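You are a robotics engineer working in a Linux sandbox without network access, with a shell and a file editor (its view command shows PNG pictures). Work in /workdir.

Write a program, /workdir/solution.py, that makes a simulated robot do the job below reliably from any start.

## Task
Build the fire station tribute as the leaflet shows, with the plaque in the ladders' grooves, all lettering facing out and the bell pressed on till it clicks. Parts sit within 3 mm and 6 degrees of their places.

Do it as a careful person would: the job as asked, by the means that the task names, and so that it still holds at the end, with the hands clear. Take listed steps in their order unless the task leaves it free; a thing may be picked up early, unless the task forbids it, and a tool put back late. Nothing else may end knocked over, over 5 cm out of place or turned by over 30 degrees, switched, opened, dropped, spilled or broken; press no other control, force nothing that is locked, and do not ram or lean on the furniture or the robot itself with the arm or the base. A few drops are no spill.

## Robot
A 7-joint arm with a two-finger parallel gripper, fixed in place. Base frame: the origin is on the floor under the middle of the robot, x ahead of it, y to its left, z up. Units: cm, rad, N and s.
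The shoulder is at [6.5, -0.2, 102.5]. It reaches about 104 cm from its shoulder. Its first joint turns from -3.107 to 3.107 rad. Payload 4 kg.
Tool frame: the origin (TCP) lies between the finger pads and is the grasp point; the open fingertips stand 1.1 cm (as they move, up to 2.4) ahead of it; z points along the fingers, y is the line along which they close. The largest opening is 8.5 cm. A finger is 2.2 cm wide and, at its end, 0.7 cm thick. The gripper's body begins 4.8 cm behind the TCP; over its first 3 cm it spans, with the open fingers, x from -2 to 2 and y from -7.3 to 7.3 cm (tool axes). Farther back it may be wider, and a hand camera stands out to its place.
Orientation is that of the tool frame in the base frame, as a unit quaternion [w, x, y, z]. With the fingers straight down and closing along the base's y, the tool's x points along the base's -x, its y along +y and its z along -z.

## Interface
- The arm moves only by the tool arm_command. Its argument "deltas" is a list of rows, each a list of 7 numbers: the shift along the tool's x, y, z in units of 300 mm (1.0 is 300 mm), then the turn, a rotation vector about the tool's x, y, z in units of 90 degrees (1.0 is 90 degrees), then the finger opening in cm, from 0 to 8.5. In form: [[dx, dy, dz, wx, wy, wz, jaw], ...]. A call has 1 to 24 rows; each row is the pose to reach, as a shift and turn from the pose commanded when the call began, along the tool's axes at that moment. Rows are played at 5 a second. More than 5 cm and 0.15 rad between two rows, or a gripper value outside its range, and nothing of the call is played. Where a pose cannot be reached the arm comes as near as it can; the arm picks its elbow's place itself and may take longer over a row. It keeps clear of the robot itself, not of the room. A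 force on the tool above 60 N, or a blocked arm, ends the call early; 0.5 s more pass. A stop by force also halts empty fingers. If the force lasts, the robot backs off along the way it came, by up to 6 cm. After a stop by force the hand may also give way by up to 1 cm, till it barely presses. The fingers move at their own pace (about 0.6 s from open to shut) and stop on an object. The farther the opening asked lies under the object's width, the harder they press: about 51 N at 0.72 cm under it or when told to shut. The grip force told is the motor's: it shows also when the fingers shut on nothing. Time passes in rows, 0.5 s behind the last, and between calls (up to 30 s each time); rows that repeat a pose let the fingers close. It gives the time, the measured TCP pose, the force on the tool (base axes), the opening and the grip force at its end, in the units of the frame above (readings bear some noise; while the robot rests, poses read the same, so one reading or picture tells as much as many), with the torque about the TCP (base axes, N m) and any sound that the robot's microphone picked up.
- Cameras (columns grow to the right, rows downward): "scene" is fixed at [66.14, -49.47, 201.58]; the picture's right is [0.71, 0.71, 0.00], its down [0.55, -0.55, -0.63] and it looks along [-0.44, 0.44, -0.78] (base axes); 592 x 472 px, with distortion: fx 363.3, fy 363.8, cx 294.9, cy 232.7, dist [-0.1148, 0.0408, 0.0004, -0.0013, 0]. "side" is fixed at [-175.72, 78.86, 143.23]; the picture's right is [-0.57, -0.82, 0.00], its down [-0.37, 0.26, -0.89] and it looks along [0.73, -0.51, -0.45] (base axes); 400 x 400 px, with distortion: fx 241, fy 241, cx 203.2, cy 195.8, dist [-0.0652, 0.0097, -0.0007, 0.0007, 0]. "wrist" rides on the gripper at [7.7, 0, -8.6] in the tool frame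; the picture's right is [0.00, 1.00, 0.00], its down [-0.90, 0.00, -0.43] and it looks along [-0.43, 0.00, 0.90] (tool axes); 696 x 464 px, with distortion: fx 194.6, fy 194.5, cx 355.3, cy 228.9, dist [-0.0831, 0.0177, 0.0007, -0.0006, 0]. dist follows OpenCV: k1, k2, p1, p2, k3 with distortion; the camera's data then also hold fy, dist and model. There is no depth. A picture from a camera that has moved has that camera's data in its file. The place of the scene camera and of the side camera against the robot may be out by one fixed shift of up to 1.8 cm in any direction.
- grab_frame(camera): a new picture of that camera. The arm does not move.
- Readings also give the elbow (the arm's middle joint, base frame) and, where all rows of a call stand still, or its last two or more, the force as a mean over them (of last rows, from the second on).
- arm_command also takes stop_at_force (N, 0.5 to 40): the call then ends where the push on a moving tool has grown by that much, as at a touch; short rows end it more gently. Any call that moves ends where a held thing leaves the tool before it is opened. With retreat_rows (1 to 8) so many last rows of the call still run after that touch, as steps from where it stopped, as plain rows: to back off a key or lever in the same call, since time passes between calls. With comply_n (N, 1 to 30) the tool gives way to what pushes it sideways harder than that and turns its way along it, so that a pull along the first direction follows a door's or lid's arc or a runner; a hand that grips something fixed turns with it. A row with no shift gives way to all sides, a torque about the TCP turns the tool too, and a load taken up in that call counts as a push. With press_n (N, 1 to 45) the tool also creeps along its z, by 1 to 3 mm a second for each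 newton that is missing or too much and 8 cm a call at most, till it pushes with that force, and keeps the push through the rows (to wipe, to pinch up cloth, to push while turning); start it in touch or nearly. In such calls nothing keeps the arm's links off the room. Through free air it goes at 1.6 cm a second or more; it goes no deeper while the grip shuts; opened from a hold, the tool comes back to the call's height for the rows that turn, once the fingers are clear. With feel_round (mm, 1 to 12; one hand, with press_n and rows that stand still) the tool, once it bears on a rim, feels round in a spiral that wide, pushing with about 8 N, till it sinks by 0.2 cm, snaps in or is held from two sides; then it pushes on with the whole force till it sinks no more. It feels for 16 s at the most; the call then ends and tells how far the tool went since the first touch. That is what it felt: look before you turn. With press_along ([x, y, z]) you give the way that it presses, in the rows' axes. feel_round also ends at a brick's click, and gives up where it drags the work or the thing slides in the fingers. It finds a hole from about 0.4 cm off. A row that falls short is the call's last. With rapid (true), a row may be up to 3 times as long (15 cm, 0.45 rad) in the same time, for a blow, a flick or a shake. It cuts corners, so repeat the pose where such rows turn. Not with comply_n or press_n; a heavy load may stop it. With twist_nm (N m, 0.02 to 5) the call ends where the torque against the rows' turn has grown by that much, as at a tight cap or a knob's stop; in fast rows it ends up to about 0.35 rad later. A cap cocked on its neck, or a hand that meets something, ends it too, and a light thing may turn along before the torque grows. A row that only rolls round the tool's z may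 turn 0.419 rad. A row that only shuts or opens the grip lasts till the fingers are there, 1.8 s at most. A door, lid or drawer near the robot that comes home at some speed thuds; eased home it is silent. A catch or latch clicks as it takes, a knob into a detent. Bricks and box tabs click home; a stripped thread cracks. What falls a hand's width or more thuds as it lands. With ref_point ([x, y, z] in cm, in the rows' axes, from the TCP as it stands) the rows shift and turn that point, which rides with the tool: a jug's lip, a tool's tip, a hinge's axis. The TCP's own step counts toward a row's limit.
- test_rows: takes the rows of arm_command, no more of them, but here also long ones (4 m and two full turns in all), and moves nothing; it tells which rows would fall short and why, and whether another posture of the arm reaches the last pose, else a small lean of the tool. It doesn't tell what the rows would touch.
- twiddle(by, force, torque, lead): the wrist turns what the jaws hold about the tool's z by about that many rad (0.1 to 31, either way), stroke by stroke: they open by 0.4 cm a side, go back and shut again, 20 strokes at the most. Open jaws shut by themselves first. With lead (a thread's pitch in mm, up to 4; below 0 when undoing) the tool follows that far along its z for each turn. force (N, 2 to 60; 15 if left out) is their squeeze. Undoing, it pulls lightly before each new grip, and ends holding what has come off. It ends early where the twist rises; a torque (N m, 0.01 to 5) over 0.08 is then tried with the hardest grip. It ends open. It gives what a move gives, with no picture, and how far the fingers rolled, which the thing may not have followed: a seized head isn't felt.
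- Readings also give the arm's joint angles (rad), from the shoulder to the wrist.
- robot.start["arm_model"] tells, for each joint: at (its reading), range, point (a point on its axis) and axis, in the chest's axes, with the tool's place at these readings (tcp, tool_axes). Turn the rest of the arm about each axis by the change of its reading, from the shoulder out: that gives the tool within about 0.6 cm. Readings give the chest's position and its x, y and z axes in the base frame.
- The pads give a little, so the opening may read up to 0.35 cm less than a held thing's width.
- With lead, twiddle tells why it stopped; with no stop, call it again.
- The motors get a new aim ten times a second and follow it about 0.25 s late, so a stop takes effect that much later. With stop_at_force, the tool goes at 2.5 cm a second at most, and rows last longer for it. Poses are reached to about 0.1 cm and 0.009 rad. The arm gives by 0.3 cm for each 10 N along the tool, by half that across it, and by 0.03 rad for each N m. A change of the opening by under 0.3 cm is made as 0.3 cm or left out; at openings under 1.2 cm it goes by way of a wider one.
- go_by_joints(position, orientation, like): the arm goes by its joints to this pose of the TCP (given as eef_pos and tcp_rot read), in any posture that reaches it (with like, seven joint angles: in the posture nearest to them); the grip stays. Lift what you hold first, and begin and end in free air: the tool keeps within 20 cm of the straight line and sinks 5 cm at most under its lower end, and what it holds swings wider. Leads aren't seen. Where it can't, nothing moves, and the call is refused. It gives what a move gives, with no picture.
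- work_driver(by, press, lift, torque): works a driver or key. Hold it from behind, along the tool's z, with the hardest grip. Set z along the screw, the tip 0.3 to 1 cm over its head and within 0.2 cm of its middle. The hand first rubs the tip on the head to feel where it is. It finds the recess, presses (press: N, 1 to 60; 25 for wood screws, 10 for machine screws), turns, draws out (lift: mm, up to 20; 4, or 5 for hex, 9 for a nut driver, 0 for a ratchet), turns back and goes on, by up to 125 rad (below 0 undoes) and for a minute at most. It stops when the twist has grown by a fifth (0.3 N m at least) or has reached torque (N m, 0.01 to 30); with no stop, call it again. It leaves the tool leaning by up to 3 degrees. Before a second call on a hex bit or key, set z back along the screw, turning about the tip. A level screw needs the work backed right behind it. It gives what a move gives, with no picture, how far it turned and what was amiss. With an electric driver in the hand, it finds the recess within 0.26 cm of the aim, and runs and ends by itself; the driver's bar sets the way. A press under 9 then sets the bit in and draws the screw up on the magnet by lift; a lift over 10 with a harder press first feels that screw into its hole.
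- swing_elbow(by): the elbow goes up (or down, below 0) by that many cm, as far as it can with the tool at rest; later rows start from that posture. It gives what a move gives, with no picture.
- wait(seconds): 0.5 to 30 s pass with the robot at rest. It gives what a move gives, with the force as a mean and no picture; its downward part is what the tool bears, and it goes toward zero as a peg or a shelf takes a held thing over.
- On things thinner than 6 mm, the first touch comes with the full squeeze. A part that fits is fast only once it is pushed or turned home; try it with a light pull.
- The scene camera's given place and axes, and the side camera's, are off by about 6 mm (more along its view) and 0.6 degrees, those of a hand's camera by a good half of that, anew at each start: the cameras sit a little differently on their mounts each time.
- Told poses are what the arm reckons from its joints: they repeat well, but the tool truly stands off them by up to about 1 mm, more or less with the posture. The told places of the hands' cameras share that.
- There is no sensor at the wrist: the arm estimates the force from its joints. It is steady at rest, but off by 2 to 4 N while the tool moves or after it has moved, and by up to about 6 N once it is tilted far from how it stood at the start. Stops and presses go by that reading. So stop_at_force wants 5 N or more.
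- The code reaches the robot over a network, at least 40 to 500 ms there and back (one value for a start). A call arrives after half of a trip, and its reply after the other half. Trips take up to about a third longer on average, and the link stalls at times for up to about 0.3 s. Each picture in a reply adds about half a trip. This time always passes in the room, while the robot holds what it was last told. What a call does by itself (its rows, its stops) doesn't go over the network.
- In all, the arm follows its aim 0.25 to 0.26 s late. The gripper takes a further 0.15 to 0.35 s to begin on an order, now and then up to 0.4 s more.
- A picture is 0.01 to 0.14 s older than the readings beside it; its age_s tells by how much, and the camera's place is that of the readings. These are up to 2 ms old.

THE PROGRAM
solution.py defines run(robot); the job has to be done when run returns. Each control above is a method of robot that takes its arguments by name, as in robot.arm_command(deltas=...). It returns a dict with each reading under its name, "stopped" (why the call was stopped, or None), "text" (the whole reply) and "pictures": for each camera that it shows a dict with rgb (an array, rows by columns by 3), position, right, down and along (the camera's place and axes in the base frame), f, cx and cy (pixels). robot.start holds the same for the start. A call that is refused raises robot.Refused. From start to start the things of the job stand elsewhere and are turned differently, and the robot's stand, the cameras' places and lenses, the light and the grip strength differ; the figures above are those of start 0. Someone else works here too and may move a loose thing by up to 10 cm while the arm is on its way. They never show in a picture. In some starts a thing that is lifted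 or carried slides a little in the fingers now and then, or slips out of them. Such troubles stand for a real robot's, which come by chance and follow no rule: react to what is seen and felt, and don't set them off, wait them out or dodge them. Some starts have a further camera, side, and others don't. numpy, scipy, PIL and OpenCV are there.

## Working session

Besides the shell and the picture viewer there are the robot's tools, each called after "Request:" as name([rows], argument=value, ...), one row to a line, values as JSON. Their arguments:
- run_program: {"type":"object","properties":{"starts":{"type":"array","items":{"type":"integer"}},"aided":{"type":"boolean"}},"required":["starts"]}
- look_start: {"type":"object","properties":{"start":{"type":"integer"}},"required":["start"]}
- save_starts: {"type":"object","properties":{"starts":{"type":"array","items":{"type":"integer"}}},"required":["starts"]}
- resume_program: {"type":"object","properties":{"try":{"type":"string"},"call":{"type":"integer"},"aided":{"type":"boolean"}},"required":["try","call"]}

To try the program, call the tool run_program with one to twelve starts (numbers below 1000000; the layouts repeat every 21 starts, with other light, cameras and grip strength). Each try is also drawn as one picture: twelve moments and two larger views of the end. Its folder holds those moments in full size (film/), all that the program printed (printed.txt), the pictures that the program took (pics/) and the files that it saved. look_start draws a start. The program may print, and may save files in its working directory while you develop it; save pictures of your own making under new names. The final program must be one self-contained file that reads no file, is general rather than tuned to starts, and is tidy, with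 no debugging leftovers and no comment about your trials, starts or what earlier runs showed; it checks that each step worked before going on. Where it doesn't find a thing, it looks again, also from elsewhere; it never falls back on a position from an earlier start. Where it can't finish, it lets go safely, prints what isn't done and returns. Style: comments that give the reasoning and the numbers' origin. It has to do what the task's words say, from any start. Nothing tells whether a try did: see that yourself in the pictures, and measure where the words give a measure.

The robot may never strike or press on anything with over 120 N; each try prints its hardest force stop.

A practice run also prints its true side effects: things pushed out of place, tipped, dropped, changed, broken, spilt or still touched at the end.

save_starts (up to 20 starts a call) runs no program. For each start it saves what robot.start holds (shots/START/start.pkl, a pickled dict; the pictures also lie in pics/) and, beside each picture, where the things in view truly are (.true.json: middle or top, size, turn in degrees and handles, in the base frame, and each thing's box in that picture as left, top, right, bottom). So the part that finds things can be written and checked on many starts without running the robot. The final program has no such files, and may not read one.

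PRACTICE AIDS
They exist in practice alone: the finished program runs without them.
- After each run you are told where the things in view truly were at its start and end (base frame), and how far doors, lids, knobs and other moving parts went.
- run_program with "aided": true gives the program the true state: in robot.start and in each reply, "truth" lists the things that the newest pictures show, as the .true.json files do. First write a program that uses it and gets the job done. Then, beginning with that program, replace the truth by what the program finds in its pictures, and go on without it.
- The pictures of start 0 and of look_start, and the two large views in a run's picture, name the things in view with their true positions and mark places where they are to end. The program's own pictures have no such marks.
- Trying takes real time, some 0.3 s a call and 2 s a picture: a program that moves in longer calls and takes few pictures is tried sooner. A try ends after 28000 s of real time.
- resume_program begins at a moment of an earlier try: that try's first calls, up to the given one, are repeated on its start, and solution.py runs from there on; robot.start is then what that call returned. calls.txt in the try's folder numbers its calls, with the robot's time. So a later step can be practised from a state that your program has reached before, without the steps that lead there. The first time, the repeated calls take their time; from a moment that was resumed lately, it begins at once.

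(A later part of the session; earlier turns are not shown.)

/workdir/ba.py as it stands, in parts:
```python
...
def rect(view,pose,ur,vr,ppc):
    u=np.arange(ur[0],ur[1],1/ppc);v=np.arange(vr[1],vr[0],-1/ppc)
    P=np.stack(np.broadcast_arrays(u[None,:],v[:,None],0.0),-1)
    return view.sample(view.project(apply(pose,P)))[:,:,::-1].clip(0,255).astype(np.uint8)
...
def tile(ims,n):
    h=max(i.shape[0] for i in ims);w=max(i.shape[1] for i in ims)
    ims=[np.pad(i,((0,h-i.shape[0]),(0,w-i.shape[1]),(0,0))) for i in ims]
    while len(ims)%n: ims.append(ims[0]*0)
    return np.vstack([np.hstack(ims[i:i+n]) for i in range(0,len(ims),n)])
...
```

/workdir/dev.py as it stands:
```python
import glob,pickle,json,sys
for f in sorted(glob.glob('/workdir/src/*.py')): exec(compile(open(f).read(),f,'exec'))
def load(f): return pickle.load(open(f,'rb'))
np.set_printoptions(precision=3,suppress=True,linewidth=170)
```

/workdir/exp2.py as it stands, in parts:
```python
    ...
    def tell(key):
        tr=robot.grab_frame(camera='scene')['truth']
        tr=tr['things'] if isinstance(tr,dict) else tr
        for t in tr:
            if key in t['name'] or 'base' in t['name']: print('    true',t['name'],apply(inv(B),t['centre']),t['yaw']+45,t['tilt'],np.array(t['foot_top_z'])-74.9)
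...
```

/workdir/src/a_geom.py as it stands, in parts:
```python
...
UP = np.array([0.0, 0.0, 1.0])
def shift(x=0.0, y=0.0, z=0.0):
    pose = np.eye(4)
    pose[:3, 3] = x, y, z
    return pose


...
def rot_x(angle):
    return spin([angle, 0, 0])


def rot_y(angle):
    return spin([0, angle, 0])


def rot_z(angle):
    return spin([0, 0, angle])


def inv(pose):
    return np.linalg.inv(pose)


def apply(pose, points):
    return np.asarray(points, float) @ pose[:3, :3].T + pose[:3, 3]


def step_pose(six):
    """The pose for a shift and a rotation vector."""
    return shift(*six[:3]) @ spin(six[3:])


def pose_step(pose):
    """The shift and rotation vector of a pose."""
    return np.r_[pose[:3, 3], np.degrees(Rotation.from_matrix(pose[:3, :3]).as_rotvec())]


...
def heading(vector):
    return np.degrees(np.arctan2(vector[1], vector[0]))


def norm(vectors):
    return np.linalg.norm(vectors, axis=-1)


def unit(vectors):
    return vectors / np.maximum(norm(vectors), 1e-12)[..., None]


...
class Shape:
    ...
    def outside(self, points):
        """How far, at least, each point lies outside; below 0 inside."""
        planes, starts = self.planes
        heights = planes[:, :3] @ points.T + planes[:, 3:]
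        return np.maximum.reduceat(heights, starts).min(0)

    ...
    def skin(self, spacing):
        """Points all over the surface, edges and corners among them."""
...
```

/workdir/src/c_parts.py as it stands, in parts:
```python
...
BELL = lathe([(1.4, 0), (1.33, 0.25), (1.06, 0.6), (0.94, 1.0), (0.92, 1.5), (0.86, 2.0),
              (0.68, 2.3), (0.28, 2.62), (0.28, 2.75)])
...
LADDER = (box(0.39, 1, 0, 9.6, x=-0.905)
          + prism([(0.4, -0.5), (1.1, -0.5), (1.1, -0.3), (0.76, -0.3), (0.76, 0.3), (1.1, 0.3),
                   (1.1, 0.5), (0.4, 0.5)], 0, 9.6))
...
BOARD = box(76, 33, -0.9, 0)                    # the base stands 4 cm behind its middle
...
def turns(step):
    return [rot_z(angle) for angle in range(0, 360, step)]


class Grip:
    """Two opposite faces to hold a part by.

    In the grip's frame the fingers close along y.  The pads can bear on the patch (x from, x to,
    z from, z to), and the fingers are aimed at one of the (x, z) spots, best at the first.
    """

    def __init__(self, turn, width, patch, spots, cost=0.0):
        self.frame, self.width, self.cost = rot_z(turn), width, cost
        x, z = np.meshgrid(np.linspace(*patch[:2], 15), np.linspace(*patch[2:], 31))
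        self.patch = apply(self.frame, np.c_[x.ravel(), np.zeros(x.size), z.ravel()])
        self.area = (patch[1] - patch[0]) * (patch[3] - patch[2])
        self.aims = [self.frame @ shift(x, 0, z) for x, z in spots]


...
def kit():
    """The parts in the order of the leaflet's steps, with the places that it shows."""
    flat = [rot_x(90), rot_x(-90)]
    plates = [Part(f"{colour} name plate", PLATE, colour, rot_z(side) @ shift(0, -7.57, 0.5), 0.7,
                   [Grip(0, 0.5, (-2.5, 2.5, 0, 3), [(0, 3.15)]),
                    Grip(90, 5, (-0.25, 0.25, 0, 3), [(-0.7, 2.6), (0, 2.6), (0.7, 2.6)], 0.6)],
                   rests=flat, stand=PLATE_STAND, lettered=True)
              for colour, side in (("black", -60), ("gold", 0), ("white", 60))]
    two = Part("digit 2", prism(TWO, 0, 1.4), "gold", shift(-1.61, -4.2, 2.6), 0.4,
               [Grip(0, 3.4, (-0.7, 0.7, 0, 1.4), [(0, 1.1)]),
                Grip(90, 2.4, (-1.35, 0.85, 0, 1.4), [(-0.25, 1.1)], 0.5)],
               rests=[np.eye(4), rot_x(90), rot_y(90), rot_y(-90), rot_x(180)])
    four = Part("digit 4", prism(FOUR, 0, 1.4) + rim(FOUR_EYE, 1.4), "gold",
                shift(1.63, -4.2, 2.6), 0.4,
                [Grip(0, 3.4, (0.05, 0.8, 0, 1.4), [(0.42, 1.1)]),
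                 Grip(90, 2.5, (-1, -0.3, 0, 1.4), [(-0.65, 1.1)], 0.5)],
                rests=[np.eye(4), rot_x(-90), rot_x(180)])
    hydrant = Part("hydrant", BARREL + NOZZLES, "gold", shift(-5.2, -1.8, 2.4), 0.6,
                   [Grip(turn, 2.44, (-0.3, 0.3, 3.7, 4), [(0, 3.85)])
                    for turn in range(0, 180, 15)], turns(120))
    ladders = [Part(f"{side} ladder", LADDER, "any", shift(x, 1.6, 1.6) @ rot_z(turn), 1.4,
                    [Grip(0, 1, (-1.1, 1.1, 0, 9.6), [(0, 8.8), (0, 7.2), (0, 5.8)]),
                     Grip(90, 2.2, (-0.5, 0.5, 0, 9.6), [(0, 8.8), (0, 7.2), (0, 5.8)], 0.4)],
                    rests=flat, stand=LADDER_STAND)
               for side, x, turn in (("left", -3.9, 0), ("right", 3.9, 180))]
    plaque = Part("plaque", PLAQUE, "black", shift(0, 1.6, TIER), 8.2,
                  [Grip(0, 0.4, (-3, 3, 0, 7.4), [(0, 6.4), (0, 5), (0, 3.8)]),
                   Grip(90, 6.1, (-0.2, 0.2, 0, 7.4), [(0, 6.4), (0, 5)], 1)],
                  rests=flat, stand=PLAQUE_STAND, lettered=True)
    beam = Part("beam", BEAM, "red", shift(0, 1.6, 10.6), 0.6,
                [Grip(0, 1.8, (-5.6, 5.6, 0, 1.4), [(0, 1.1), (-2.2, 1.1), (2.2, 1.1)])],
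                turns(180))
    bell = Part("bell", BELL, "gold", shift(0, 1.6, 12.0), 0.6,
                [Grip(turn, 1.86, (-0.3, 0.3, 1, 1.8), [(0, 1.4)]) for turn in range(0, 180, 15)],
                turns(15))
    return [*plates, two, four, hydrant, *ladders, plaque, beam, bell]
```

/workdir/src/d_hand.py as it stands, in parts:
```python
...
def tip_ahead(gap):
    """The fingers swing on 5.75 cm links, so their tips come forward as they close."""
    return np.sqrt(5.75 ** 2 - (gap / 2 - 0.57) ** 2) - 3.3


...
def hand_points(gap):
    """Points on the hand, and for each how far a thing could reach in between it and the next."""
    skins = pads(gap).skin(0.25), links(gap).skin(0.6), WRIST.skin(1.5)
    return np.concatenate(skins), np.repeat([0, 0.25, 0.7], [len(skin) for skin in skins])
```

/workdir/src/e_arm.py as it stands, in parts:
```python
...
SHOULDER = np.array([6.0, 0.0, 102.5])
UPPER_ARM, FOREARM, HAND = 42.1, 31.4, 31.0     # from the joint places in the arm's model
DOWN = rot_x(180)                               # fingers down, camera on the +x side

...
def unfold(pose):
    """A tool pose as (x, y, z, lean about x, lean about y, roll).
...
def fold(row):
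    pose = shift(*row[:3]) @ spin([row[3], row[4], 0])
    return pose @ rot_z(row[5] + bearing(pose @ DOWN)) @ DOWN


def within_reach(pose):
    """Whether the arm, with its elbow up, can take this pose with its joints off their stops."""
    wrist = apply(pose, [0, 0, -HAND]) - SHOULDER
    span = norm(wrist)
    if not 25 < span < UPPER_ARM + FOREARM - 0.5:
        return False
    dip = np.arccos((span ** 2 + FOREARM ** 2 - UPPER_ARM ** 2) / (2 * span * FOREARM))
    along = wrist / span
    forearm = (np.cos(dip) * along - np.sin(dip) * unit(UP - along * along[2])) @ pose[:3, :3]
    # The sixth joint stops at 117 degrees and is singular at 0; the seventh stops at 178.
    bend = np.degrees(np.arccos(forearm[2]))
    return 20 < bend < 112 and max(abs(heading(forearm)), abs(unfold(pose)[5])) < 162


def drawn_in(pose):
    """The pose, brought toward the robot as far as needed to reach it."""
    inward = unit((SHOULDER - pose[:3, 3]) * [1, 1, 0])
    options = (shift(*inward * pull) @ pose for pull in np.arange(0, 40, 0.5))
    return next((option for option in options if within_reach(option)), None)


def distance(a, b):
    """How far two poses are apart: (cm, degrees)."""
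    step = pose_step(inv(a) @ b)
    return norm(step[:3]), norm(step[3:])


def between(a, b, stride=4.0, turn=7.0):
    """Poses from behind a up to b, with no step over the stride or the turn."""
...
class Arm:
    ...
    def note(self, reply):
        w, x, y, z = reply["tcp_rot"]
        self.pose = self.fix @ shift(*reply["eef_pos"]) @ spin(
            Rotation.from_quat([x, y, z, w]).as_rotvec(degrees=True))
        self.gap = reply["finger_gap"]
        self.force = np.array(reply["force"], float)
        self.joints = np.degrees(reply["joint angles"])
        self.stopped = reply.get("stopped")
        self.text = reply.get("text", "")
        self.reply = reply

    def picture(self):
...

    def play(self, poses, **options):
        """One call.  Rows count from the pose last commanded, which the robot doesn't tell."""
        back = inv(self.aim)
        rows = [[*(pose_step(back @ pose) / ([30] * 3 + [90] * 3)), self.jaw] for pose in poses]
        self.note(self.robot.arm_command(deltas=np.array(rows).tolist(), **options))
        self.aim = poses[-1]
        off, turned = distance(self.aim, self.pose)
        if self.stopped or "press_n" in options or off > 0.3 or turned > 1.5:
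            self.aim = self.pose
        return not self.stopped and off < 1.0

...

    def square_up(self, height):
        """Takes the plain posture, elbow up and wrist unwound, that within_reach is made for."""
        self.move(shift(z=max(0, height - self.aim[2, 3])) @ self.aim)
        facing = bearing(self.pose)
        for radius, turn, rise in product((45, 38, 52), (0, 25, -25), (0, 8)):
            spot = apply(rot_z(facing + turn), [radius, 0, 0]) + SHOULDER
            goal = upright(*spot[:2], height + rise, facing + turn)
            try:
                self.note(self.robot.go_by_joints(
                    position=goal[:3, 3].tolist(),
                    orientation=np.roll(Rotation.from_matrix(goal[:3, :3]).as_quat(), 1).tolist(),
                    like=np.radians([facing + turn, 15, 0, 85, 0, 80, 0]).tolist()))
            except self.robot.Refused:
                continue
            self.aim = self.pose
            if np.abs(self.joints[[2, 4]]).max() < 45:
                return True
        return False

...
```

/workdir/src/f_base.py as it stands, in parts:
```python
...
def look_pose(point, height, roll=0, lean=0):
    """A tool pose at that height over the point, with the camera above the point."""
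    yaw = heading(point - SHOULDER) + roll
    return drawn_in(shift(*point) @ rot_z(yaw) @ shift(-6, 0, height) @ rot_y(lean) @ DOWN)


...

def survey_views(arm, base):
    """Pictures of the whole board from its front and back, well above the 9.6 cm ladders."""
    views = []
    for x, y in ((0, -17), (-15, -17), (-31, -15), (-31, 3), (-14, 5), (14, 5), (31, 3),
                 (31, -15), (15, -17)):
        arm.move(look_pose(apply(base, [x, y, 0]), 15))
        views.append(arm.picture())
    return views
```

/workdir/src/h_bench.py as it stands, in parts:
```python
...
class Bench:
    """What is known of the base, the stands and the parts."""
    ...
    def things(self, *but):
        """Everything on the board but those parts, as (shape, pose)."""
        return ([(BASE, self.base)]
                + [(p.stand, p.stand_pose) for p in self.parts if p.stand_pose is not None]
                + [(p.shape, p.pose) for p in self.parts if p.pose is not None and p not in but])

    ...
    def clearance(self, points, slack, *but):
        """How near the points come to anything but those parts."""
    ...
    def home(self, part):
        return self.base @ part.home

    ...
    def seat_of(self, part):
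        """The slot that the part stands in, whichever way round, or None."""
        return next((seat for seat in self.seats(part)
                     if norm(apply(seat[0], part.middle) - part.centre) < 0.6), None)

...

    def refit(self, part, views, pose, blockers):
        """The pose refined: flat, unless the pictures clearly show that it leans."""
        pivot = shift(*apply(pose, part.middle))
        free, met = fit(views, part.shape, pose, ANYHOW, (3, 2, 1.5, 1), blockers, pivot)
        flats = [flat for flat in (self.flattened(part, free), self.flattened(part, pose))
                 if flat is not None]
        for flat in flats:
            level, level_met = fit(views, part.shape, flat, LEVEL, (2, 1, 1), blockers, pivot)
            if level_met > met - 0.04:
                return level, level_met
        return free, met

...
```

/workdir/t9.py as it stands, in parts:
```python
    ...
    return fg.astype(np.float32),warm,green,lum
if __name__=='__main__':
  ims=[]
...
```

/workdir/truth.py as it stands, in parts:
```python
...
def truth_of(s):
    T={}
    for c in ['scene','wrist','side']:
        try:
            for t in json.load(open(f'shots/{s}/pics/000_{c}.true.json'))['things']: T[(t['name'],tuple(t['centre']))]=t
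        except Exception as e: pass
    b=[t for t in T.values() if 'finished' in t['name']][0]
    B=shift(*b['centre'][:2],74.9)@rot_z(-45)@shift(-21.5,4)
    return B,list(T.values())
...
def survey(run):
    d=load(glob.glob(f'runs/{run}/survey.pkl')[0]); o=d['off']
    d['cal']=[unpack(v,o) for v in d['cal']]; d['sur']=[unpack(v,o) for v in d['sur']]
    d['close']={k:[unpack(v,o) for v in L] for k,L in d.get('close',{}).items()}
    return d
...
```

```bash
cd /workdir; python - <<'E'
s=open('src/h_bench.py').read()
s=s.replace('''    def refit(self, part, views, pose, blockers):
        """The pose refined: flat, unless the pictures clearly show that it leans."""''','''    def refit(self, part, views, pose, blockers, margin=0.12):
        """The pose refined: flat, unless a leaning pose meets that many more of its edges."""''')
s=s.replace("if level_met > met - 0.04:","if level_met > met - margin:")
open('src/h_bench.py','w').write(s)
s=open('src/e_arm.py').read()
a=s.index('def within_reach'); b=s.index('def drawn_in')
s=s[:a]+'''def within_reach(pose, spare=1.0):
    """Whether the arm, with its elbow up, can take this pose with its joints off their stops.

    Plans keep something spare, so that the corrections made on the spot stay within reach.
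    """
    wrist = apply(pose, [0, 0, -HAND]) - SHOULDER
    span = norm(wrist)
    if not 27 + spare < span < UPPER_ARM + FOREARM - 0.1 - 0.5 * spare:
        return False
    dip = np.arccos((span ** 2 + FOREARM ** 2 - UPPER_ARM ** 2) / (2 * span * FOREARM))
    along = wrist / span
    forearm = (np.cos(dip) * along - np.sin(dip) * unit(UP - along * along[2])) @ pose[:3, :3]
    # The sixth joint stops at 117 degrees and is singular at 0; the seventh stops at 175.
    bend = np.degrees(np.arccos(forearm[2]))
    roll = max(abs(heading(forearm)), abs(unfold(pose)[5]))
    return 15 + 5 * spare < bend < 115 - 3 * spare and roll < 170 - 8 * spare


'''+s[b:]
a=s.index('    def play('); b=s.index('    def square_up')
s=s[:a]+'''    def play(self, poses, loaded=False, **options):
        """One call.  Rows count from the pose last commanded, which the robot doesn't tell."""
        back = inv(self.aim)
        rows = [[*(pose_step(back @ pose) / ([30] * 3 + [90] * 3)), self.jaw] for pose in poses]
        self.note(self.robot.arm_command(deltas=np.array(rows).tolist(), **options))
        self.aim = poses[-1]
        error = pose_step(inv(self.aim) @ self.pose)
        short = not loaded and (norm(error[:3]) > 1 or norm(error[3:]) > 4)
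        if self.stopped or short or "press_n" in options:
            self.aim = self.pose
        elif not loaded:
            # A free tool ends within half a motor step of the command; any more is our error.
            self.aim = self.aim @ step_pose(error - np.clip(error, -HALF_STEP, HALF_STEP))
        return not self.stopped and not short

    def move(self, *goals, stride=4.0, **options):
        """Goes through the poses; False if one is None, or the arm was stopped or fell short."""
        if any(goal is None for goal in goals):
            return False
        poses = []
        for goal in goals:
            # The arm follows a row late; a repeated row keeps it from cutting the corner.
            poses += between(poses[-1] if poses else self.aim, goal, stride) + [goal]
        calls = np.array_split(poses + [goals[-1]], 1 + len(poses) // 22)
        return all(self.play([*call, call[-1]], **options) for call in calls)

'''+s[b:]
s=s.replace('''DOWN = rot_x(180) ''','''HALF_STEP = np.array([0.07] * 3 + [0.33] * 3)    # poses are reached to 0.1 cm and 0.009 rad
DOWN = rot_x(180) ''')
s=s.replace('''        self.text = reply.get("text", "")
        self.reply = reply
''','''        self.heard = str(reply.get("heard") or "")
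''')
open('src/e_arm.py','w').write(s)
s=open('src/f_base.py').read()
s=s[:s.index('\n\ndef survey_views')]
open('src/f_base.py','w').write(s)
E
cat > src/i_plan.py <<'E'


# ---------------------------------------------------------------------------------------------
# Planning: how to hold a part, where to set it down on the way, and how to get there
# ---------------------------------------------------------------------------------------------

MOST_LEAN = 52                                  # two leans of 45 degrees stand a fallen part up
CARRY = 6.3                                     # clears the tallest loose part, wherever it is


class Hold:
    """One way to hold a part; frame is the tool's pose in the part's frame."""

    def __init__(self, part, grip, frame, cost):
        self.part, self.grip, self.frame, self.cost = part, grip, frame, cost
        self.closed = round(grip.width + 0.1, 1)
        # Open pads clear a flat face by 4.5 mm, and the bell's lip by as much.
        self.opening = round(max(grip.width, 2.5 * (part.shape is BELL)) + 0.9, 1)
        corners = apply(inv(frame), part.shape.corners)
        self.back = tip_ahead(self.opening) - corners[:, 2].min() + 0.9

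    @cached_property
    def sound(self):
        """Whether the pads bear on enough of the patch, and the hand touches nothing else."""
        x, _, z = apply(inv(self.frame), self.grip.patch).T
        borne = np.mean((np.abs(x) < 1.1) & (np.abs(z - tip_ahead(self.closed) + 1.9) < 1.9))
        points, slack = hand_points(self.closed)
        return (borne * self.grip.area > min(0.3, 0.5 * self.grip.area)
                and (self.part.shape.outside(apply(self.frame, points)) - slack).min() > 0)


@lru_cache(None)
def holds(part):
    """The ways to hold the part, the cheapest first: straight from above, deep, by the first grip."""
    found = []
    for grip, lean, flip in product(part.grips, range(-180, 180, 15), (0, 180)):
        for (rank, aim), past in product(enumerate(grip.aims), (1.2, 0.8, 0.5, 0.2)):
            frame = aim @ rot_y(lean) @ DOWN @ rot_z(flip) @ shift(z=past - tip_ahead(grip.width))
            cost = grip.cost + 0.025 * min(abs(lean), 90) + 0.15 * rank - 0.3 * past
            found.append(Hold(part, grip, frame, cost))
    return sorted(found, key=lambda hold: hold.cost)


class Station:
    """A pose in which the part stays by itself, and how deep it sits there."""

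    def __init__(self, pose, depth=0.0, stand=None, final=False):
        self.pose, self.depth, self.stand, self.final = pose, depth, stand, final
        self.tried = {}

    def room(self, bench, hold, frame):
        """How far the hand stays from everything else when it holds the part here, or -1."""
        tool = self.pose @ frame
        if -tool[2, 2] < np.cos(np.radians(MOST_LEAN)):
            return -1
        before, above = tool @ shift(z=-hold.back), shift(z=self.depth + 0.9) @ tool
        if not (all(map(within_reach, (tool, before, above))) and hold.sound):
            return -1
        least = np.inf
        for pose, gap in ((tool, hold.closed), (tool, hold.opening), (before, hold.opening)):
            points, slack = hand_points(gap)
            least = min(least, bench.clearance(apply(pose, points), slack, hold.part))
            if least < 0.12:
                return -1
        return least

    def cost(self, bench, hold):
        """What the hold costs here: tight places, a leaning tool and a wound wrist count."""
        if hold not in self.tried:
            room, tool = self.room(bench, hold, hold.frame), self.pose @ hold.frame
            self.tried[hold] = np.inf if room < 0 else (
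                0.3 * max(0, 0.4 - room) + 1 + tool[2, 2] + 0.1 * (unfold(tool)[5] / 150) ** 2)
        return self.tried[hold]


def best_hold(bench, part, start, end):
    """The cheapest hold that serves at both stations: (cost, hold)."""
    best = np.inf, None
    for hold in holds(part):
        # A seat is tight, so the hold counts double there.
        own = hold.cost * (2 if end.final else 1)
        if own >= best[0]:
            break
        if own + start.cost(bench, hold) < best[0]:
            cost = own + start.cost(bench, hold) + end.cost(bench, hold)
            best = min(best, (cost, hold), key=lambda entry: entry[0])
    return best


def free_spot(bench, part):
    """A roomy place on the board, at an easy distance from the robot and near the part."""
    spots = apply(bench.board, [(x, y, 0) for x in range(-31, 32, 2) for y in range(-11, 8, 2)])
    others = np.concatenate([apply(pose, shape.skin(1.0)) for shape, pose in bench.things(part)])
    room = norm(spots[:, None, :2] - others[:, :2]).min(1)
    worth = (np.minimum(room, 8) - 0.08 * np.abs(norm(spots[:, :2] - SHOULDER[:2]) - 52)
             - 0.02 * norm(spots - part.centre))
    return spots[worth.argmax()]


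def stopovers(bench, part):
    """Where the part may be set down on the way: its slots, and the board, any way round."""
    seats, spot = bench.seats(part), free_spot(bench, part)
    stations = [Station(seats[0][0] @ rot_z(180), part.depth)] if part.shape is LADDER else []
    for pose, depth in seats[1:]:
        if bench.clearance(apply(pose, part.core[part.core[:, 2] > depth + 0.3]), 0, part) > 0.1:
            stations += [Station(pose @ turn, depth, part.stand) for turn in turns(180)]
    rests = list(part.rests)
    if abs(part.pose[2, 2]) < 0.5 and part.stand is None:
        rests.append(shift(*-part.pose[:3, 3]) @ part.pose)
    for rest, turn in product(rests, turns(90)):
        pose = rot_z(heading(spot - SHOULDER)) @ turn @ rest @ shift(*-part.middle)
        stations.append(Station(shift(*spot - UP * apply(pose, part.shape.corners)[:, 2].min()) @ pose))
    return stations


def plan(bench, part):
    """The first leg of the cheapest way to the part's place: (cost, hold, from, to).

    Setting the part down costs 2.5, as much as a hold that leans by 45 degrees at the seat.
    """
    seat = bench.seat_of(part)
    start = Station(part.pose, seat[1] if seat else 0.0)
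    twins = part.twins if len(part.twins) < 4 else turns(90)
    goals = [Station(bench.home(part) @ twin, part.depth, final=True) for twin in twins]
    # A part that lies askew is known less well, so it is first laid flat and looked at again.
    askew = seat is None and np.abs(part.pose[2, :3]).max() < 0.99
    best, layer, stations = (np.inf, None, start, None), [(0.0, start, None)], None
    for leg in range(4):
        for (spent, here, first), goal in product(layer, goals):
            if spent < best[0] and (leg or not askew):
                cost, hold = best_hold(bench, part, here, goal)
                if spent + cost < best[0]:
                    best = (spent + cost, *(first or (hold, start, goal)))
        layer = [entry for entry in layer if entry[0] + 2.5 < best[0]]
        if not layer or leg == 3:
            break
        stations, reached = stations or stopovers(bench, part), []
        for there in stations:
            ways = []
            for spent, here, first in layer:
                cost, hold = best_hold(bench, part, here, there)
                ways.append((spent + cost + 2.5, there, first or (hold, start, there)))
            reached.append(min(ways, key=lambda way: way[0]))
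        layer = sorted(reached, key=lambda way: way[0])
    return best


def route(bench, start, goal, gap, held=None):
    """Corners of a free way for the tool: up, across and down, as low as is safe; or None.

    held is a part and its pose in the tool frame.
    """
    points, slack = hand_points(gap)
    if held:
        carried = apply(held[1], held[0].shape.skin(0.4))
        points, slack = np.r_[points, carried], np.r_[slack, np.zeros(len(carried))]

    def room(pose):
        return bench.clearance(apply(pose, points), slack, *held[:1] if held else ())

    def free(a, b, least):
        return all(within_reach(pose, 0) and room(pose) > least for pose in between(a, b, 1.5))

    def raised(pose, level):
        lowest = apply(pose, points)[:, 2].min() - bench.base[2, 3]
        return pose if lowest > level else drawn_in(shift(z=level - lowest) @ pose)

    leaving, arriving = (min(room(pose), 0.7) - 0.1 for pose in (start, goal))
    if distance(start, goal)[0] < 3 and free(start, goal, min(leaving, arriving)):
        return [goal]
    for level in np.arange(CARRY, 26, 1.5):
        up, over = raised(start, level), raised(goal, level)
        if up is None or over is None or not (free(start, up, leaving) and free(goal, over, arriving)):
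            continue
        halfway = fold((unfold(up) + unfold(over)) / 2)
        for corners in ([up, over], [up, drawn_in(halfway), over]):
            if all(corner is not None for corner in corners) and all(
                    free(a, b, min(0.9, room(up) - 0.1, room(over) - 0.1) if level > 22 else 0.9)
                    for a, b in zip(corners, corners[1:])):
                return corners + [goal]
    return None
E
cat > t12.py <<'E'
from truth import *
import time
def bench_of(s):
    B,T=truth_of(s); b=Bench(B); used=[]
    keys=['black name','gold name','white name','two','four','hydrant','ladder','ladder','finished','beam','bell']
    for p,k in zip(b.parts,keys):
        c=[t for t in sorted(T,key=lambda t:t['centre'][0]) if k in t['name'] and not any(norm(np.subtract(t['centre'],u))<1 for u in used)]
        t=c[0]; used.append(t['centre'])
        p.pose=shift(*t['centre'][:2],74.9)@rot_z(t['yaw'])
        if k=='hydrant': p.pose=p.pose@shift(0,.16)
        if t['tilt']>5:
            sg=1 if apply(inv(B),t['centre'])[1]<0 else -1
            R=B@rot_x(sg*t['tilt'])@inv(B); R[:3,3]=0
            p.pose=shift(*t['centre'])@R@rot_z(t['yaw'])@shift(z=-.7)
        if p.stand: p.stand_pose=p.pose
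    return b
def dry(b,p,tool):
    out=''
    for n in range(5):
        t=time.time(); cost,h,a,z=plan(b,p)
        if h is None: return out+' NOPLAN',tool
        pre=a.pose@h.frame@shift(z=-h.back)
        r1=route(b,tool,pre,h.opening)
        r2=route(b,shift(z=a.depth+.9)@a.pose@h.frame,shift(z=z.depth+.9)@z.pose@h.frame,h.closed,(p,inv(h.frame)))
        lean=[np.degrees(np.arccos(-(q.pose@h.frame)[2,2])) for q in (a,z)]
        out+=f' [w{h.grip.width} tip{apply(h.frame,[0,0,tip_ahead(h.grip.width)])[2]:.1f} l{lean[0]:.0f}/{lean[1]:.0f} c{cost:.1f} {time.time()-t:.0f}s'+(' NOROUTE1' if r1 is None else '')+(' NOROUTE2' if r2 is None else '')+']'
        p.pose=z.pose; tool=z.pose@h.frame@shift(z=-h.back)
        if z.final: break
    return out,tool
if __name__=='__main__':
  for s in map(int,sys.argv[1:]):
    b=bench_of(s); tool=look_pose(b.base[:3,3],15); o=f'== {s}'
    for p in b.parts:
        r,tool=dry(b,p,tool)
        if len(sys.argv)<3 or 'NO' in r or r.count('[')>1 or 'l0/0' not in r: o+=f'\n  {p.name[:12]}{r}'
    print(o,flush=True)
E
python t12.py 6
```

```text
== 6
  black name p [w0.5 tip2.7 l0/0 c-0.2 0s]
  gold name pl [w0.5 tip2.7 l0/0 c-0.2 0s]
  white name p [w0.5 tip2.7 l0/0 c-0.2 0s]
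  digit 2 [w3.4 tip0.6 l0/0 c-0.2 0s]
  digit 4 [w3.4 tip0.6 lnan/0 c-0.2 0s]
  hydrant [w2.44 tip3.0 lnan/0 c-0.4 1s]
  left ladder [w1 tip7.6 l0/0 c-0.7 1s]
  right ladder [w1 tip7.6 l0/0 c-0.7 0s]
  plaque [w0.4 tip5.2 l0/0 c-0.7 1s]
  beam [w1.8 tip0.3 l0/0 c-0.4 1s]
  bell [w1.86 tip0.6 l0/0 c-0.4 1s]/workdir/t12.py:25: RuntimeWarning: invalid value encountered in arccos
  lean=[np.degrees(np.arccos(-(q.pose@h.frame)[2,2])) for q in (a,z)]
```

```bash
cd /workdir; python - <<'E'
s=open('src/c_parts.py').read()
s=s.replace('''    z from, z to), and the fingers are aimed at one of the (x, z) spots, best at the first.
    """

    def __init__(self, turn, width, patch, spots, cost=0.0):
        self.frame, self.width, self.cost = rot_z(turn), width, cost''','''    z from, z to).  The fingers are aimed at one of the (x, z) spots, best at the first, and their
    tips go past it by deepest at most.
    """

    def __init__(self, turn, width, patch, spots, cost=0.0, deepest=1.2):
        self.frame, self.width, self.cost, self.deepest = rot_z(turn), width, cost, deepest''')
s=s.replace("[(0, 3.15)]","[(0, 2.6)]").replace("[(0, 1.1)]),\n                Grip(90, 2.4","[(0, 1.05)]),\n                Grip(90, 2.4").replace("(-0.25, 1.1)","(-0.25, 1.05)").replace("(0.42, 1.1)","(0.42, 1.05)").replace("(-0.65, 1.1)","(-0.65, 1.05)")
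s=s.replace("[(0, 1.1), (-2.2, 1.1), (2.2, 1.1)]","[(0, 1), (-2.2, 1), (2.2, 1)]")
s=s.replace("[(0, 3.85)])","[(0, 3.85)], deepest=0.5)")
s=s.replace("[(0, 1.4)]) for turn in range(0, 180, 15)],\n                turns(15))","[(0, 1.4)], deepest=0.5)\n                 for turn in range(0, 180, 15)], turns(15))")
open('src/c_parts.py','w').write(s)
s=open('src/i_plan.py').read()
s=s.replace("product(enumerate(grip.aims), (1.2, 0.8, 0.5, 0.2))","product(enumerate(grip.aims), np.arange(grip.deepest, -0.1, -0.25))")
open('src/i_plan.py','w').write(s)
E
sed -i 's/np.arccos(-(q.pose@h.frame)\[2,2\])/np.arccos(min(1,-(q.pose@h.frame)[2,2]))/' t12.py
(timeout 560 python t12.py 0 1 2 3 4 5 7 8 9 > /tmp/a.txt 2>&1 &  timeout 560 python t12.py 10 11 12 13 14 15 16 17 18 19 > /tmp/b.txt 2>&1; wait); cat /tmp/a.txt /tmp/b.txt
```

```text
== 0
  hydrant [w2.44 tip3.4 l15/15 c0.5 1s]
  right ladder [w1 tip7.6 l15/15 c0.2 0s]
== 1
== 2
  digit 4 [w3.4 tip0.9 l29/15 c2.9 1s NOROUTE1 NOROUTE2] [w3.4 tip0.6 l0/0 c-0.2 0s]
  hydrant [w2.44 tip3.4 l15/15 c0.5 1s]
  right ladder [w1 tip7.6 l15/15 c0.2 0s]
== 3
  digit 4 [w2.5 tip0.9 l15/30 c3.7 0s] [w3.4 tip0.6 l0/0 c-0.2 0s]
  left ladder [w2.2 tip7.6 l15/15 c0.9 1s]
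  right ladder [w2.2 tip7.6 l15/15 c2.3 1s] [w1 tip7.6 l0/0 c-0.6 0s]
  plaque NOPLAN
== 4
Traceback (most recent call last):
  File "/workdir/t12.py", line 32, in <module>
    b=bench_of(s); tool=look_pose(b.base[:3,3],15); o=f'== {s}'
  File "/workdir/t12.py", line 8, in bench_of
    t=c[0]; used.append(t['centre'])
      ~^^^
IndexError: list index out of range
== 10
  hydrant [w2.44 tip3.4 l15/15 c0.5 1s]
  right ladder [w1 tip7.6 l15/15 c0.2 0s]
Traceback (most recent call last):
  File "/workdir/t12.py", line 32, in <module>
    b=bench_of(s); tool=look_pose(b.base[:3,3],15); o=f'== {s}'
  File "/workdir/t12.py", line 8, in bench_of
    t=c[0]; used.append(t['centre'])
      ~^^^
IndexError: list index out of range
```

```bash
cd /workdir; python - <<'E'
s=open('src/i_plan.py').read()
s=s.replace("(self.part.shape.outside(apply(self.frame, points)) - slack).min() > 0)","(self.part.shape.outside(apply(self.frame, points)) - slack / 2).min() > 0)")
open('src/i_plan.py','w').write(s)
s=open('t12.py').read()
s=s.replace("        t=c[0];","        if not c: continue\n        t=c[0];").replace("        r,tool=dry(b,p,tool)","        if p.pose is None: continue\n        r,tool=dry(b,p,tool)")
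open('t12.py','w').write(s)
E
python - <<'E'
from t12 import *
b=bench_of(2); p=b.parts[4]
cost,h,a,z=plan(b,p); pre=a.pose@h.frame@shift(z=-h.back)
print(unfold(pre),h.back)
pts,sl=hand_points(h.opening)
for dz in range(0,12,2):
    q=shift(z=dz)@pre; w=apply(q,[0,0,-HAND])-SHOULDER
    print(dz,norm(w),within_reach(q),within_reach(q,0),b.clearance(apply(q,pts),sl))
tool=look_pose(b.base[:3,3],15)
for q in between(tool,shift(z=5)@pre): print(unfold(q),within_reach(q,0))
E
```

```text
[ 24.493  38.536  78.883  28.128  -7.188 -82.527] 1.543683590227515
0 28.361827990910168 True True 0.8825671195547842
2 28.67659084801003 False True 3.4808801973925596
4 29.12559764781436 False False 5.48088019739256
6 29.702761050457347 False False 7.48088019739256
8 30.400782715232232 False False 9.48088019739256
10 31.211554997740176 False False 11.48088019739256
[43.234 41.564 89.399  2.344 -0.599 -6.877] True
[ 41.531  41.289  88.897   4.688  -1.198 -13.755] True
[ 39.827  41.013  88.396   7.032  -1.797 -20.632] True
[ 38.123  40.738  87.894   9.376  -2.396 -27.509] True
[ 36.419  40.463  87.393  11.72   -2.995 -34.386] True
[ 34.716  40.188  86.892  14.064  -3.594 -41.264] True
[ 33.012  39.913  86.39   16.408  -4.193 -48.141] True
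[ 31.308  39.637  85.889  18.752  -4.792 -55.018] True
[ 29.604  39.362  85.388  21.096  -5.391 -61.895] False
[ 27.901  39.087  84.886  23.44   -5.99  -68.773] False
[ 26.197  38.812  84.385  25.784  -6.589 -75.65 ] False
[ 24.493  38.536  83.883  28.128  -7.188 -82.527] False
```

```bash
cd /workdir; python - <<'E'
s=open('src/i_plan.py').read()
s=s.replace('''        return pose if lowest > level else drawn_in(shift(z=level - lowest) @ pose)
''','''        if lowest > level:
            return pose
        # Where the raised pose is out of reach, the tool comes nearer or leans less.
        row = unfold(shift(z=level - lowest) @ pose)
        options = (drawn_in(fold(row * [1, 1, 1, share, share, 1])) for share in (1, 0.7, 0.4, 0))
        return next((option for option in options if option is not None), None)
''')
s=s.replace('''                0.3 * max(0, 0.4 - room) + 1 + tool[2, 2] + 0.1 * (unfold(tool)[5] / 150) ** 2)''','''                0.3 * max(0, 0.4 - room) + 1 + tool[2, 2] + 0.1 * (unfold(tool)[5] / 150) ** 2
                + 0.2 * (not within_reach(tool, 3)))''')
open('src/i_plan.py','w').write(s)
E
(timeout 560 python t12.py 2 3 4 5 7 8 9 > /tmp/a.txt 2>&1 &  timeout 560 python t12.py 11 12 13 14 15 16 17 18 19 > /tmp/b.txt 2>&1; wait); cat /tmp/a.txt /tmp/b.txt
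```

```text
== 2
  digit 4 [w3.4 tip0.9 l29/15 c3.1 1s NOROUTE1 NOROUTE2] [w3.4 tip0.6 l0/0 c-0.2 0s]
  hydrant [w2.44 tip3.4 l15/15 c0.5 1s]
  right ladder [w1 tip7.6 l15/15 c0.2 0s]
== 3
  digit 4 [w2.5 tip0.9 l15/30 c3.9 0s] [w3.4 tip0.6 l0/0 c-0.2 0s]
  left ladder [w2.2 tip7.6 l15/15 c0.9 1s]
  right ladder [w2.2 tip7.6 l15/15 c2.3 2s] [w1 tip7.6 l0/0 c-0.6 0s]
== 4
== 5
  digit 4 [w3.4 tip0.9 l15/15 c1.1 1s]
== 7
== 8
  left ladder [w2.2 tip7.6 l15/15 c0.9 1s]
  right ladder [w2.2 tip7.8 l30/30 c3.5 2s] [w1 tip7.6 l0/0 c-0.2 0s]
  plaque NOPLAN
  bell [w1.86 tip0.9 l15/15 c0.5 3s]
== 9
== 11
== 12
  right ladder [w1 tip7.6 l15/15 c0.2 0s]
== 13
== 14
== 15
  digit 4 [w3.4 tip0.9 l45/45 c4.2 1s] [w3.4 tip0.6 l0/0 c-0.1 0s]
  hydrant [w2.44 tip3.4 l15/15 c0.5 1s]
== 16
  digit 2 [w2.4 tip0.6 l15/15 c3.2 0s] [w3.4 tip0.6 l0/0 c-0.2 0s]
  right ladder [w1 tip7.6 l15/15 c0.2 0s]
== 17
== 18
  digit 2 [w3.4 tip0.9 l15/15 c0.8 0s]
  digit 4 NOPLAN
  right ladder [w1 tip7.6 l15/15 c0.2 0s]
== 19
  left ladder [w1 tip7.6 l15/15 c0.2 1s]
  right ladder [w1 tip7.8 l30/30 c1.1 0s]
```

```bash
cd /workdir; python - <<'E'
from t12 import *
for s in range(20):
    B,T=truth_of(s); o=''
    for t in T:
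        p=apply(inv(B),t['centre'])
        if 'leaflet' in t['name']: o=f"leaf {p.round(1)} {t['yaw']+45} {t.get('size')} "+o
        elif p[1]>7 and abs(p[0])<40: o+=f" {t['name'][-12:]} {p[:2].round(1)}"
    print(s,o)
print([t for t in T if 'leaflet' in t['name']])
from ba import rect
ims=[]
for r in (RUNS[3],RUNS[2],RUNS[7]):
    d=survey(r); 
    ims+=[rect(d['sur'][k],d['base']@shift(z=-.9),(-40,40),(0,30),9) for k in (4,5)]
cv2.imwrite('pics/tmp.png',tile(ims,2))
E
```

```text
0 
1 
2 
3 
4 
5  r four block [30.6 11.9]
6 
7  odel hydrant [-20.8   8.2]
8 
9 
10 
11 
12 
13 
14 
15  r four block [28.1 12.3]
16  er two block [-19.9   8. ]
17 
18  r four block [28.3  9.7]
19 
[]
```

View /workdir/pics/tmp.png

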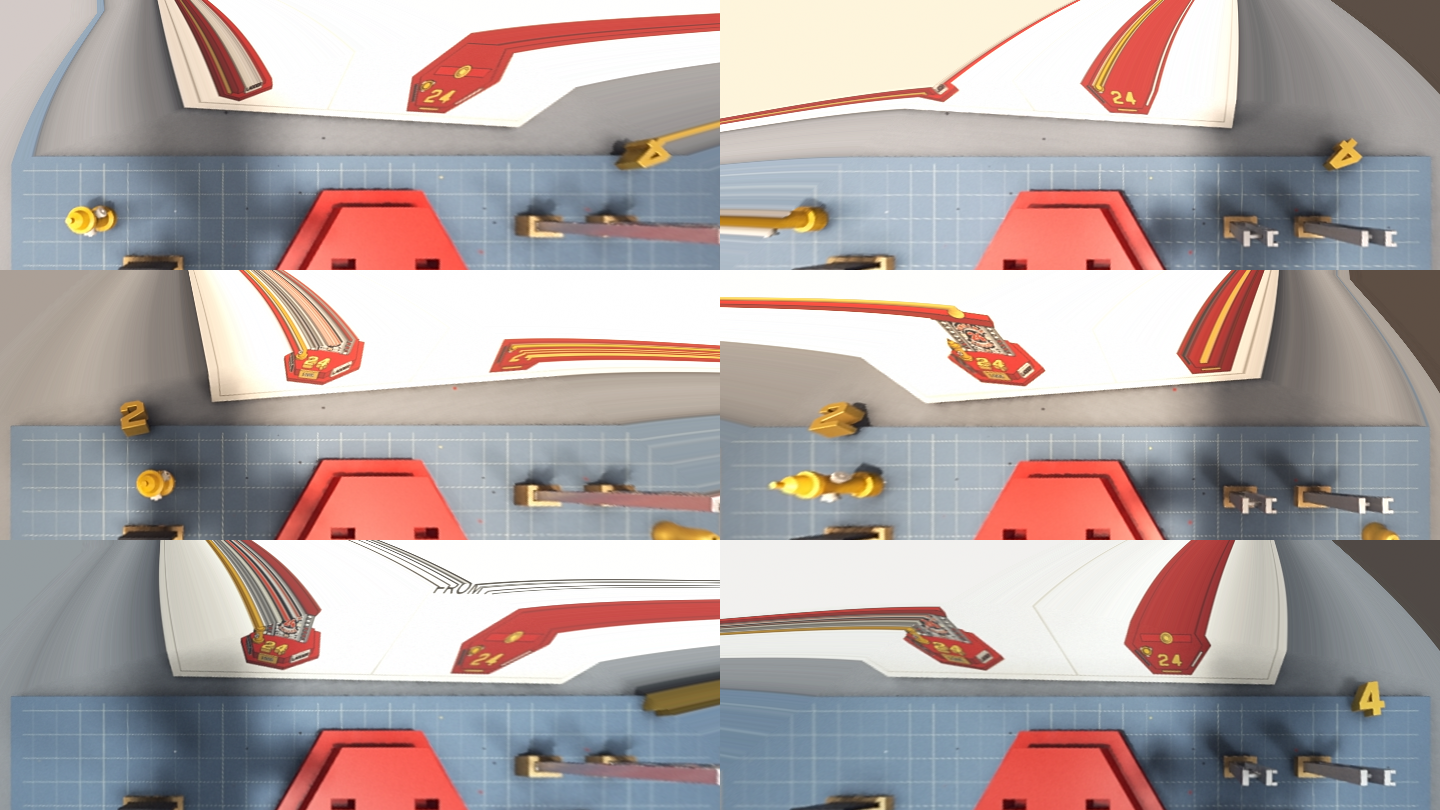

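```bash
cd /workdir; python - <<'E'
s=open('src/i_plan.py').read()
s=s.replace("product(part.grips, range(-180, 180, 15), (0, 180))","product(part.grips, (-8, 8, *range(-180, 180, 15)), (0, 180))")
s=s.replace("0.025 * min(abs(lean), 90) + 0.15 * rank","0.035 * min(abs(lean), 90) + 0.1 * rank")
open('src/i_plan.py','w').write(s)
E
python - <<'E'
from t12 import *
import dev
for s,k in ((18,4),(15,4),(5,4),(16,3),(0,5)):
    b=bench_of(s); p=b.parts[k]; print(s,p.name,pose_step(inv(b.base)@p.pose),norm(p.pose[:2,3]-SHOULDER[:2]))
    rows=[]
    for h in holds(p):
        tool=p.pose@h.frame
        if -tool[2,2]<.6 or not h.sound: continue
        pts,sl=hand_points(h.opening); P=apply(tool,pts); _,y,z=apply(inv(b.base),P).T
        cl=min((sh.outside(apply(inv(q),P))-sl).min() for sh,q in b.things(p)+[(BOARD,b.board)])
        if cl>.1: rows.append((h.grip.width,round(np.degrees(np.arccos(min(1,-tool[2,2])))),round(unfold(tool)[5]),round(norm(apply(tool,[0,0,-HAND])-SHOULDER),1),within_reach(tool),round(cl,2),round((0.81*(14.5+.72*z-y)-sl).min(),1)))
    seen=set()
    for r in rows:
        if r[:3] not in seen and len(seen)<12: seen.add(r[:3]); print('   ',*r)
E
```

```text
18 digit 4 [ 28.288   9.718   0.      0.      0.    -64.   ] 77.34093353457793
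    3.4 8 -136 80.5 False 0.12 2.6
    3.4 8 44 80.5 False 0.31 -1.1
    3.4 15 -138 83.3 False 0.19 2.6
    3.4 15 42 83.3 False 0.19 -2.6
    2.5 0 -45 77.2 False 0.22 2.5
    2.5 0 135 77.2 False 0.22 2.5
    2.5 8 -42 80.4 False 0.27 2.0
    2.5 8 138 80.4 False 0.19 2.2
    2.5 15 -41 83.3 False 0.16 0.9
    2.5 15 139 83.3 False 0.16 2.1
    3.4 30 -142 89.3 False 0.2 0.8
    3.4 30 38 89.3 False 0.2 -5.4
15 digit 4 [ 28.147  12.263   0.      0.      0.    137.   ] 78.14249804043892
    3.4 0 62 78.6 False 0.21 -1.0
    3.4 0 -118 78.6 False 0.21 -0.6
    3.4 8 65 76.5 False 0.14 -0.4
    3.4 8 -115 76.5 False 0.14 -0.4
    3.4 8 59 80.8 False 0.31 -2.4
    3.4 8 -121 80.8 False 0.31 -0.5
    2.5 0 -27 78.9 False 0.17 -1.4
    3.4 15 57 82.8 False 0.19 -3.7
    3.4 15 -123 82.8 False 0.19 -0.5
    2.5 0 153 79.0 False 0.26 -0.0
    2.5 8 154 83.0 False 0.27 -0.3
    2.5 8 -26 83.0 False 0.27 -2.9
5 digit 4 [30.622 11.91   0.     0.     0.     6.   ] 75.46263976299795
    3.4 0 -62 75.9 False 0.21 -0.2
    3.4 0 118 75.9 False 0.21 -0.2
    3.4 8 -65 73.8 False 0.31 0.0
    3.4 8 115 73.8 False 0.31 0.0
    3.4 8 -59 78.1 False 0.31 -0.1
    3.4 8 121 78.1 False 0.31 -0.1
    2.5 0 28 75.1 False 0.17 -1.1
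    2.5 0 -152 75.1 False 0.17 1.6
    3.4 15 -68 72.2 True 0.19 -0.0
    3.4 15 112 72.2 True 0.19 -0.0
    3.4 15 -56 80.2 False 0.19 -0.2
    3.4 15 124 80.2 False 0.19 -0.2
16 digit 2 [ -19.866    7.95     0.      -0.      -0.    -170.   ] 74.43097473498517
    3.4 0 83 74.7 False 0.21 3.0
    3.4 0 -97 74.7 False 0.21 3.0
    3.4 8 86 74.2 False 0.31 3.1
    3.4 8 -94 74.2 False 0.31 3.1
    3.4 8 79 75.4 False 0.31 3.2
    3.4 8 -101 75.4 False 0.31 3.2
    2.4 0 173 74.9 False 0.17 4.0
    2.4 0 -7 74.9 False 0.17 1.3
    3.4 15 89 74.0 False 0.19 3.0
    3.4 15 -91 74.0 False 0.19 3.0
    3.4 15 76 76.1 False 0.19 3.3
    3.4 15 -104 76.1 False 0.19 3.3
0 hydrant [-25.326   4.377   0.      0.      0.     78.   ] 72.91365635691182
    2.44 0 -34 73.5 False 1.61 6.3
    2.44 0 146 73.5 False 1.61 8.9
    2.44 0 -19 73.5 False 1.7 6.5
    2.44 0 161 73.5 False 1.7 9.2
    2.44 0 -4 73.5 False 1.78 6.3
    2.44 0 176 73.5 False 1.78 8.8
    2.44 0 11 73.5 False 1.31 6.7
    2.44 0 -169 73.5 False 1.31 8.4
    2.44 0 26 73.5 False 0.92 7.6
    2.44 0 -154 73.5 False 0.92 8.2
    2.44 0 41 73.5 False 0.58 8.1
    2.44 0 -139 73.5 False 0.58 8.1
```

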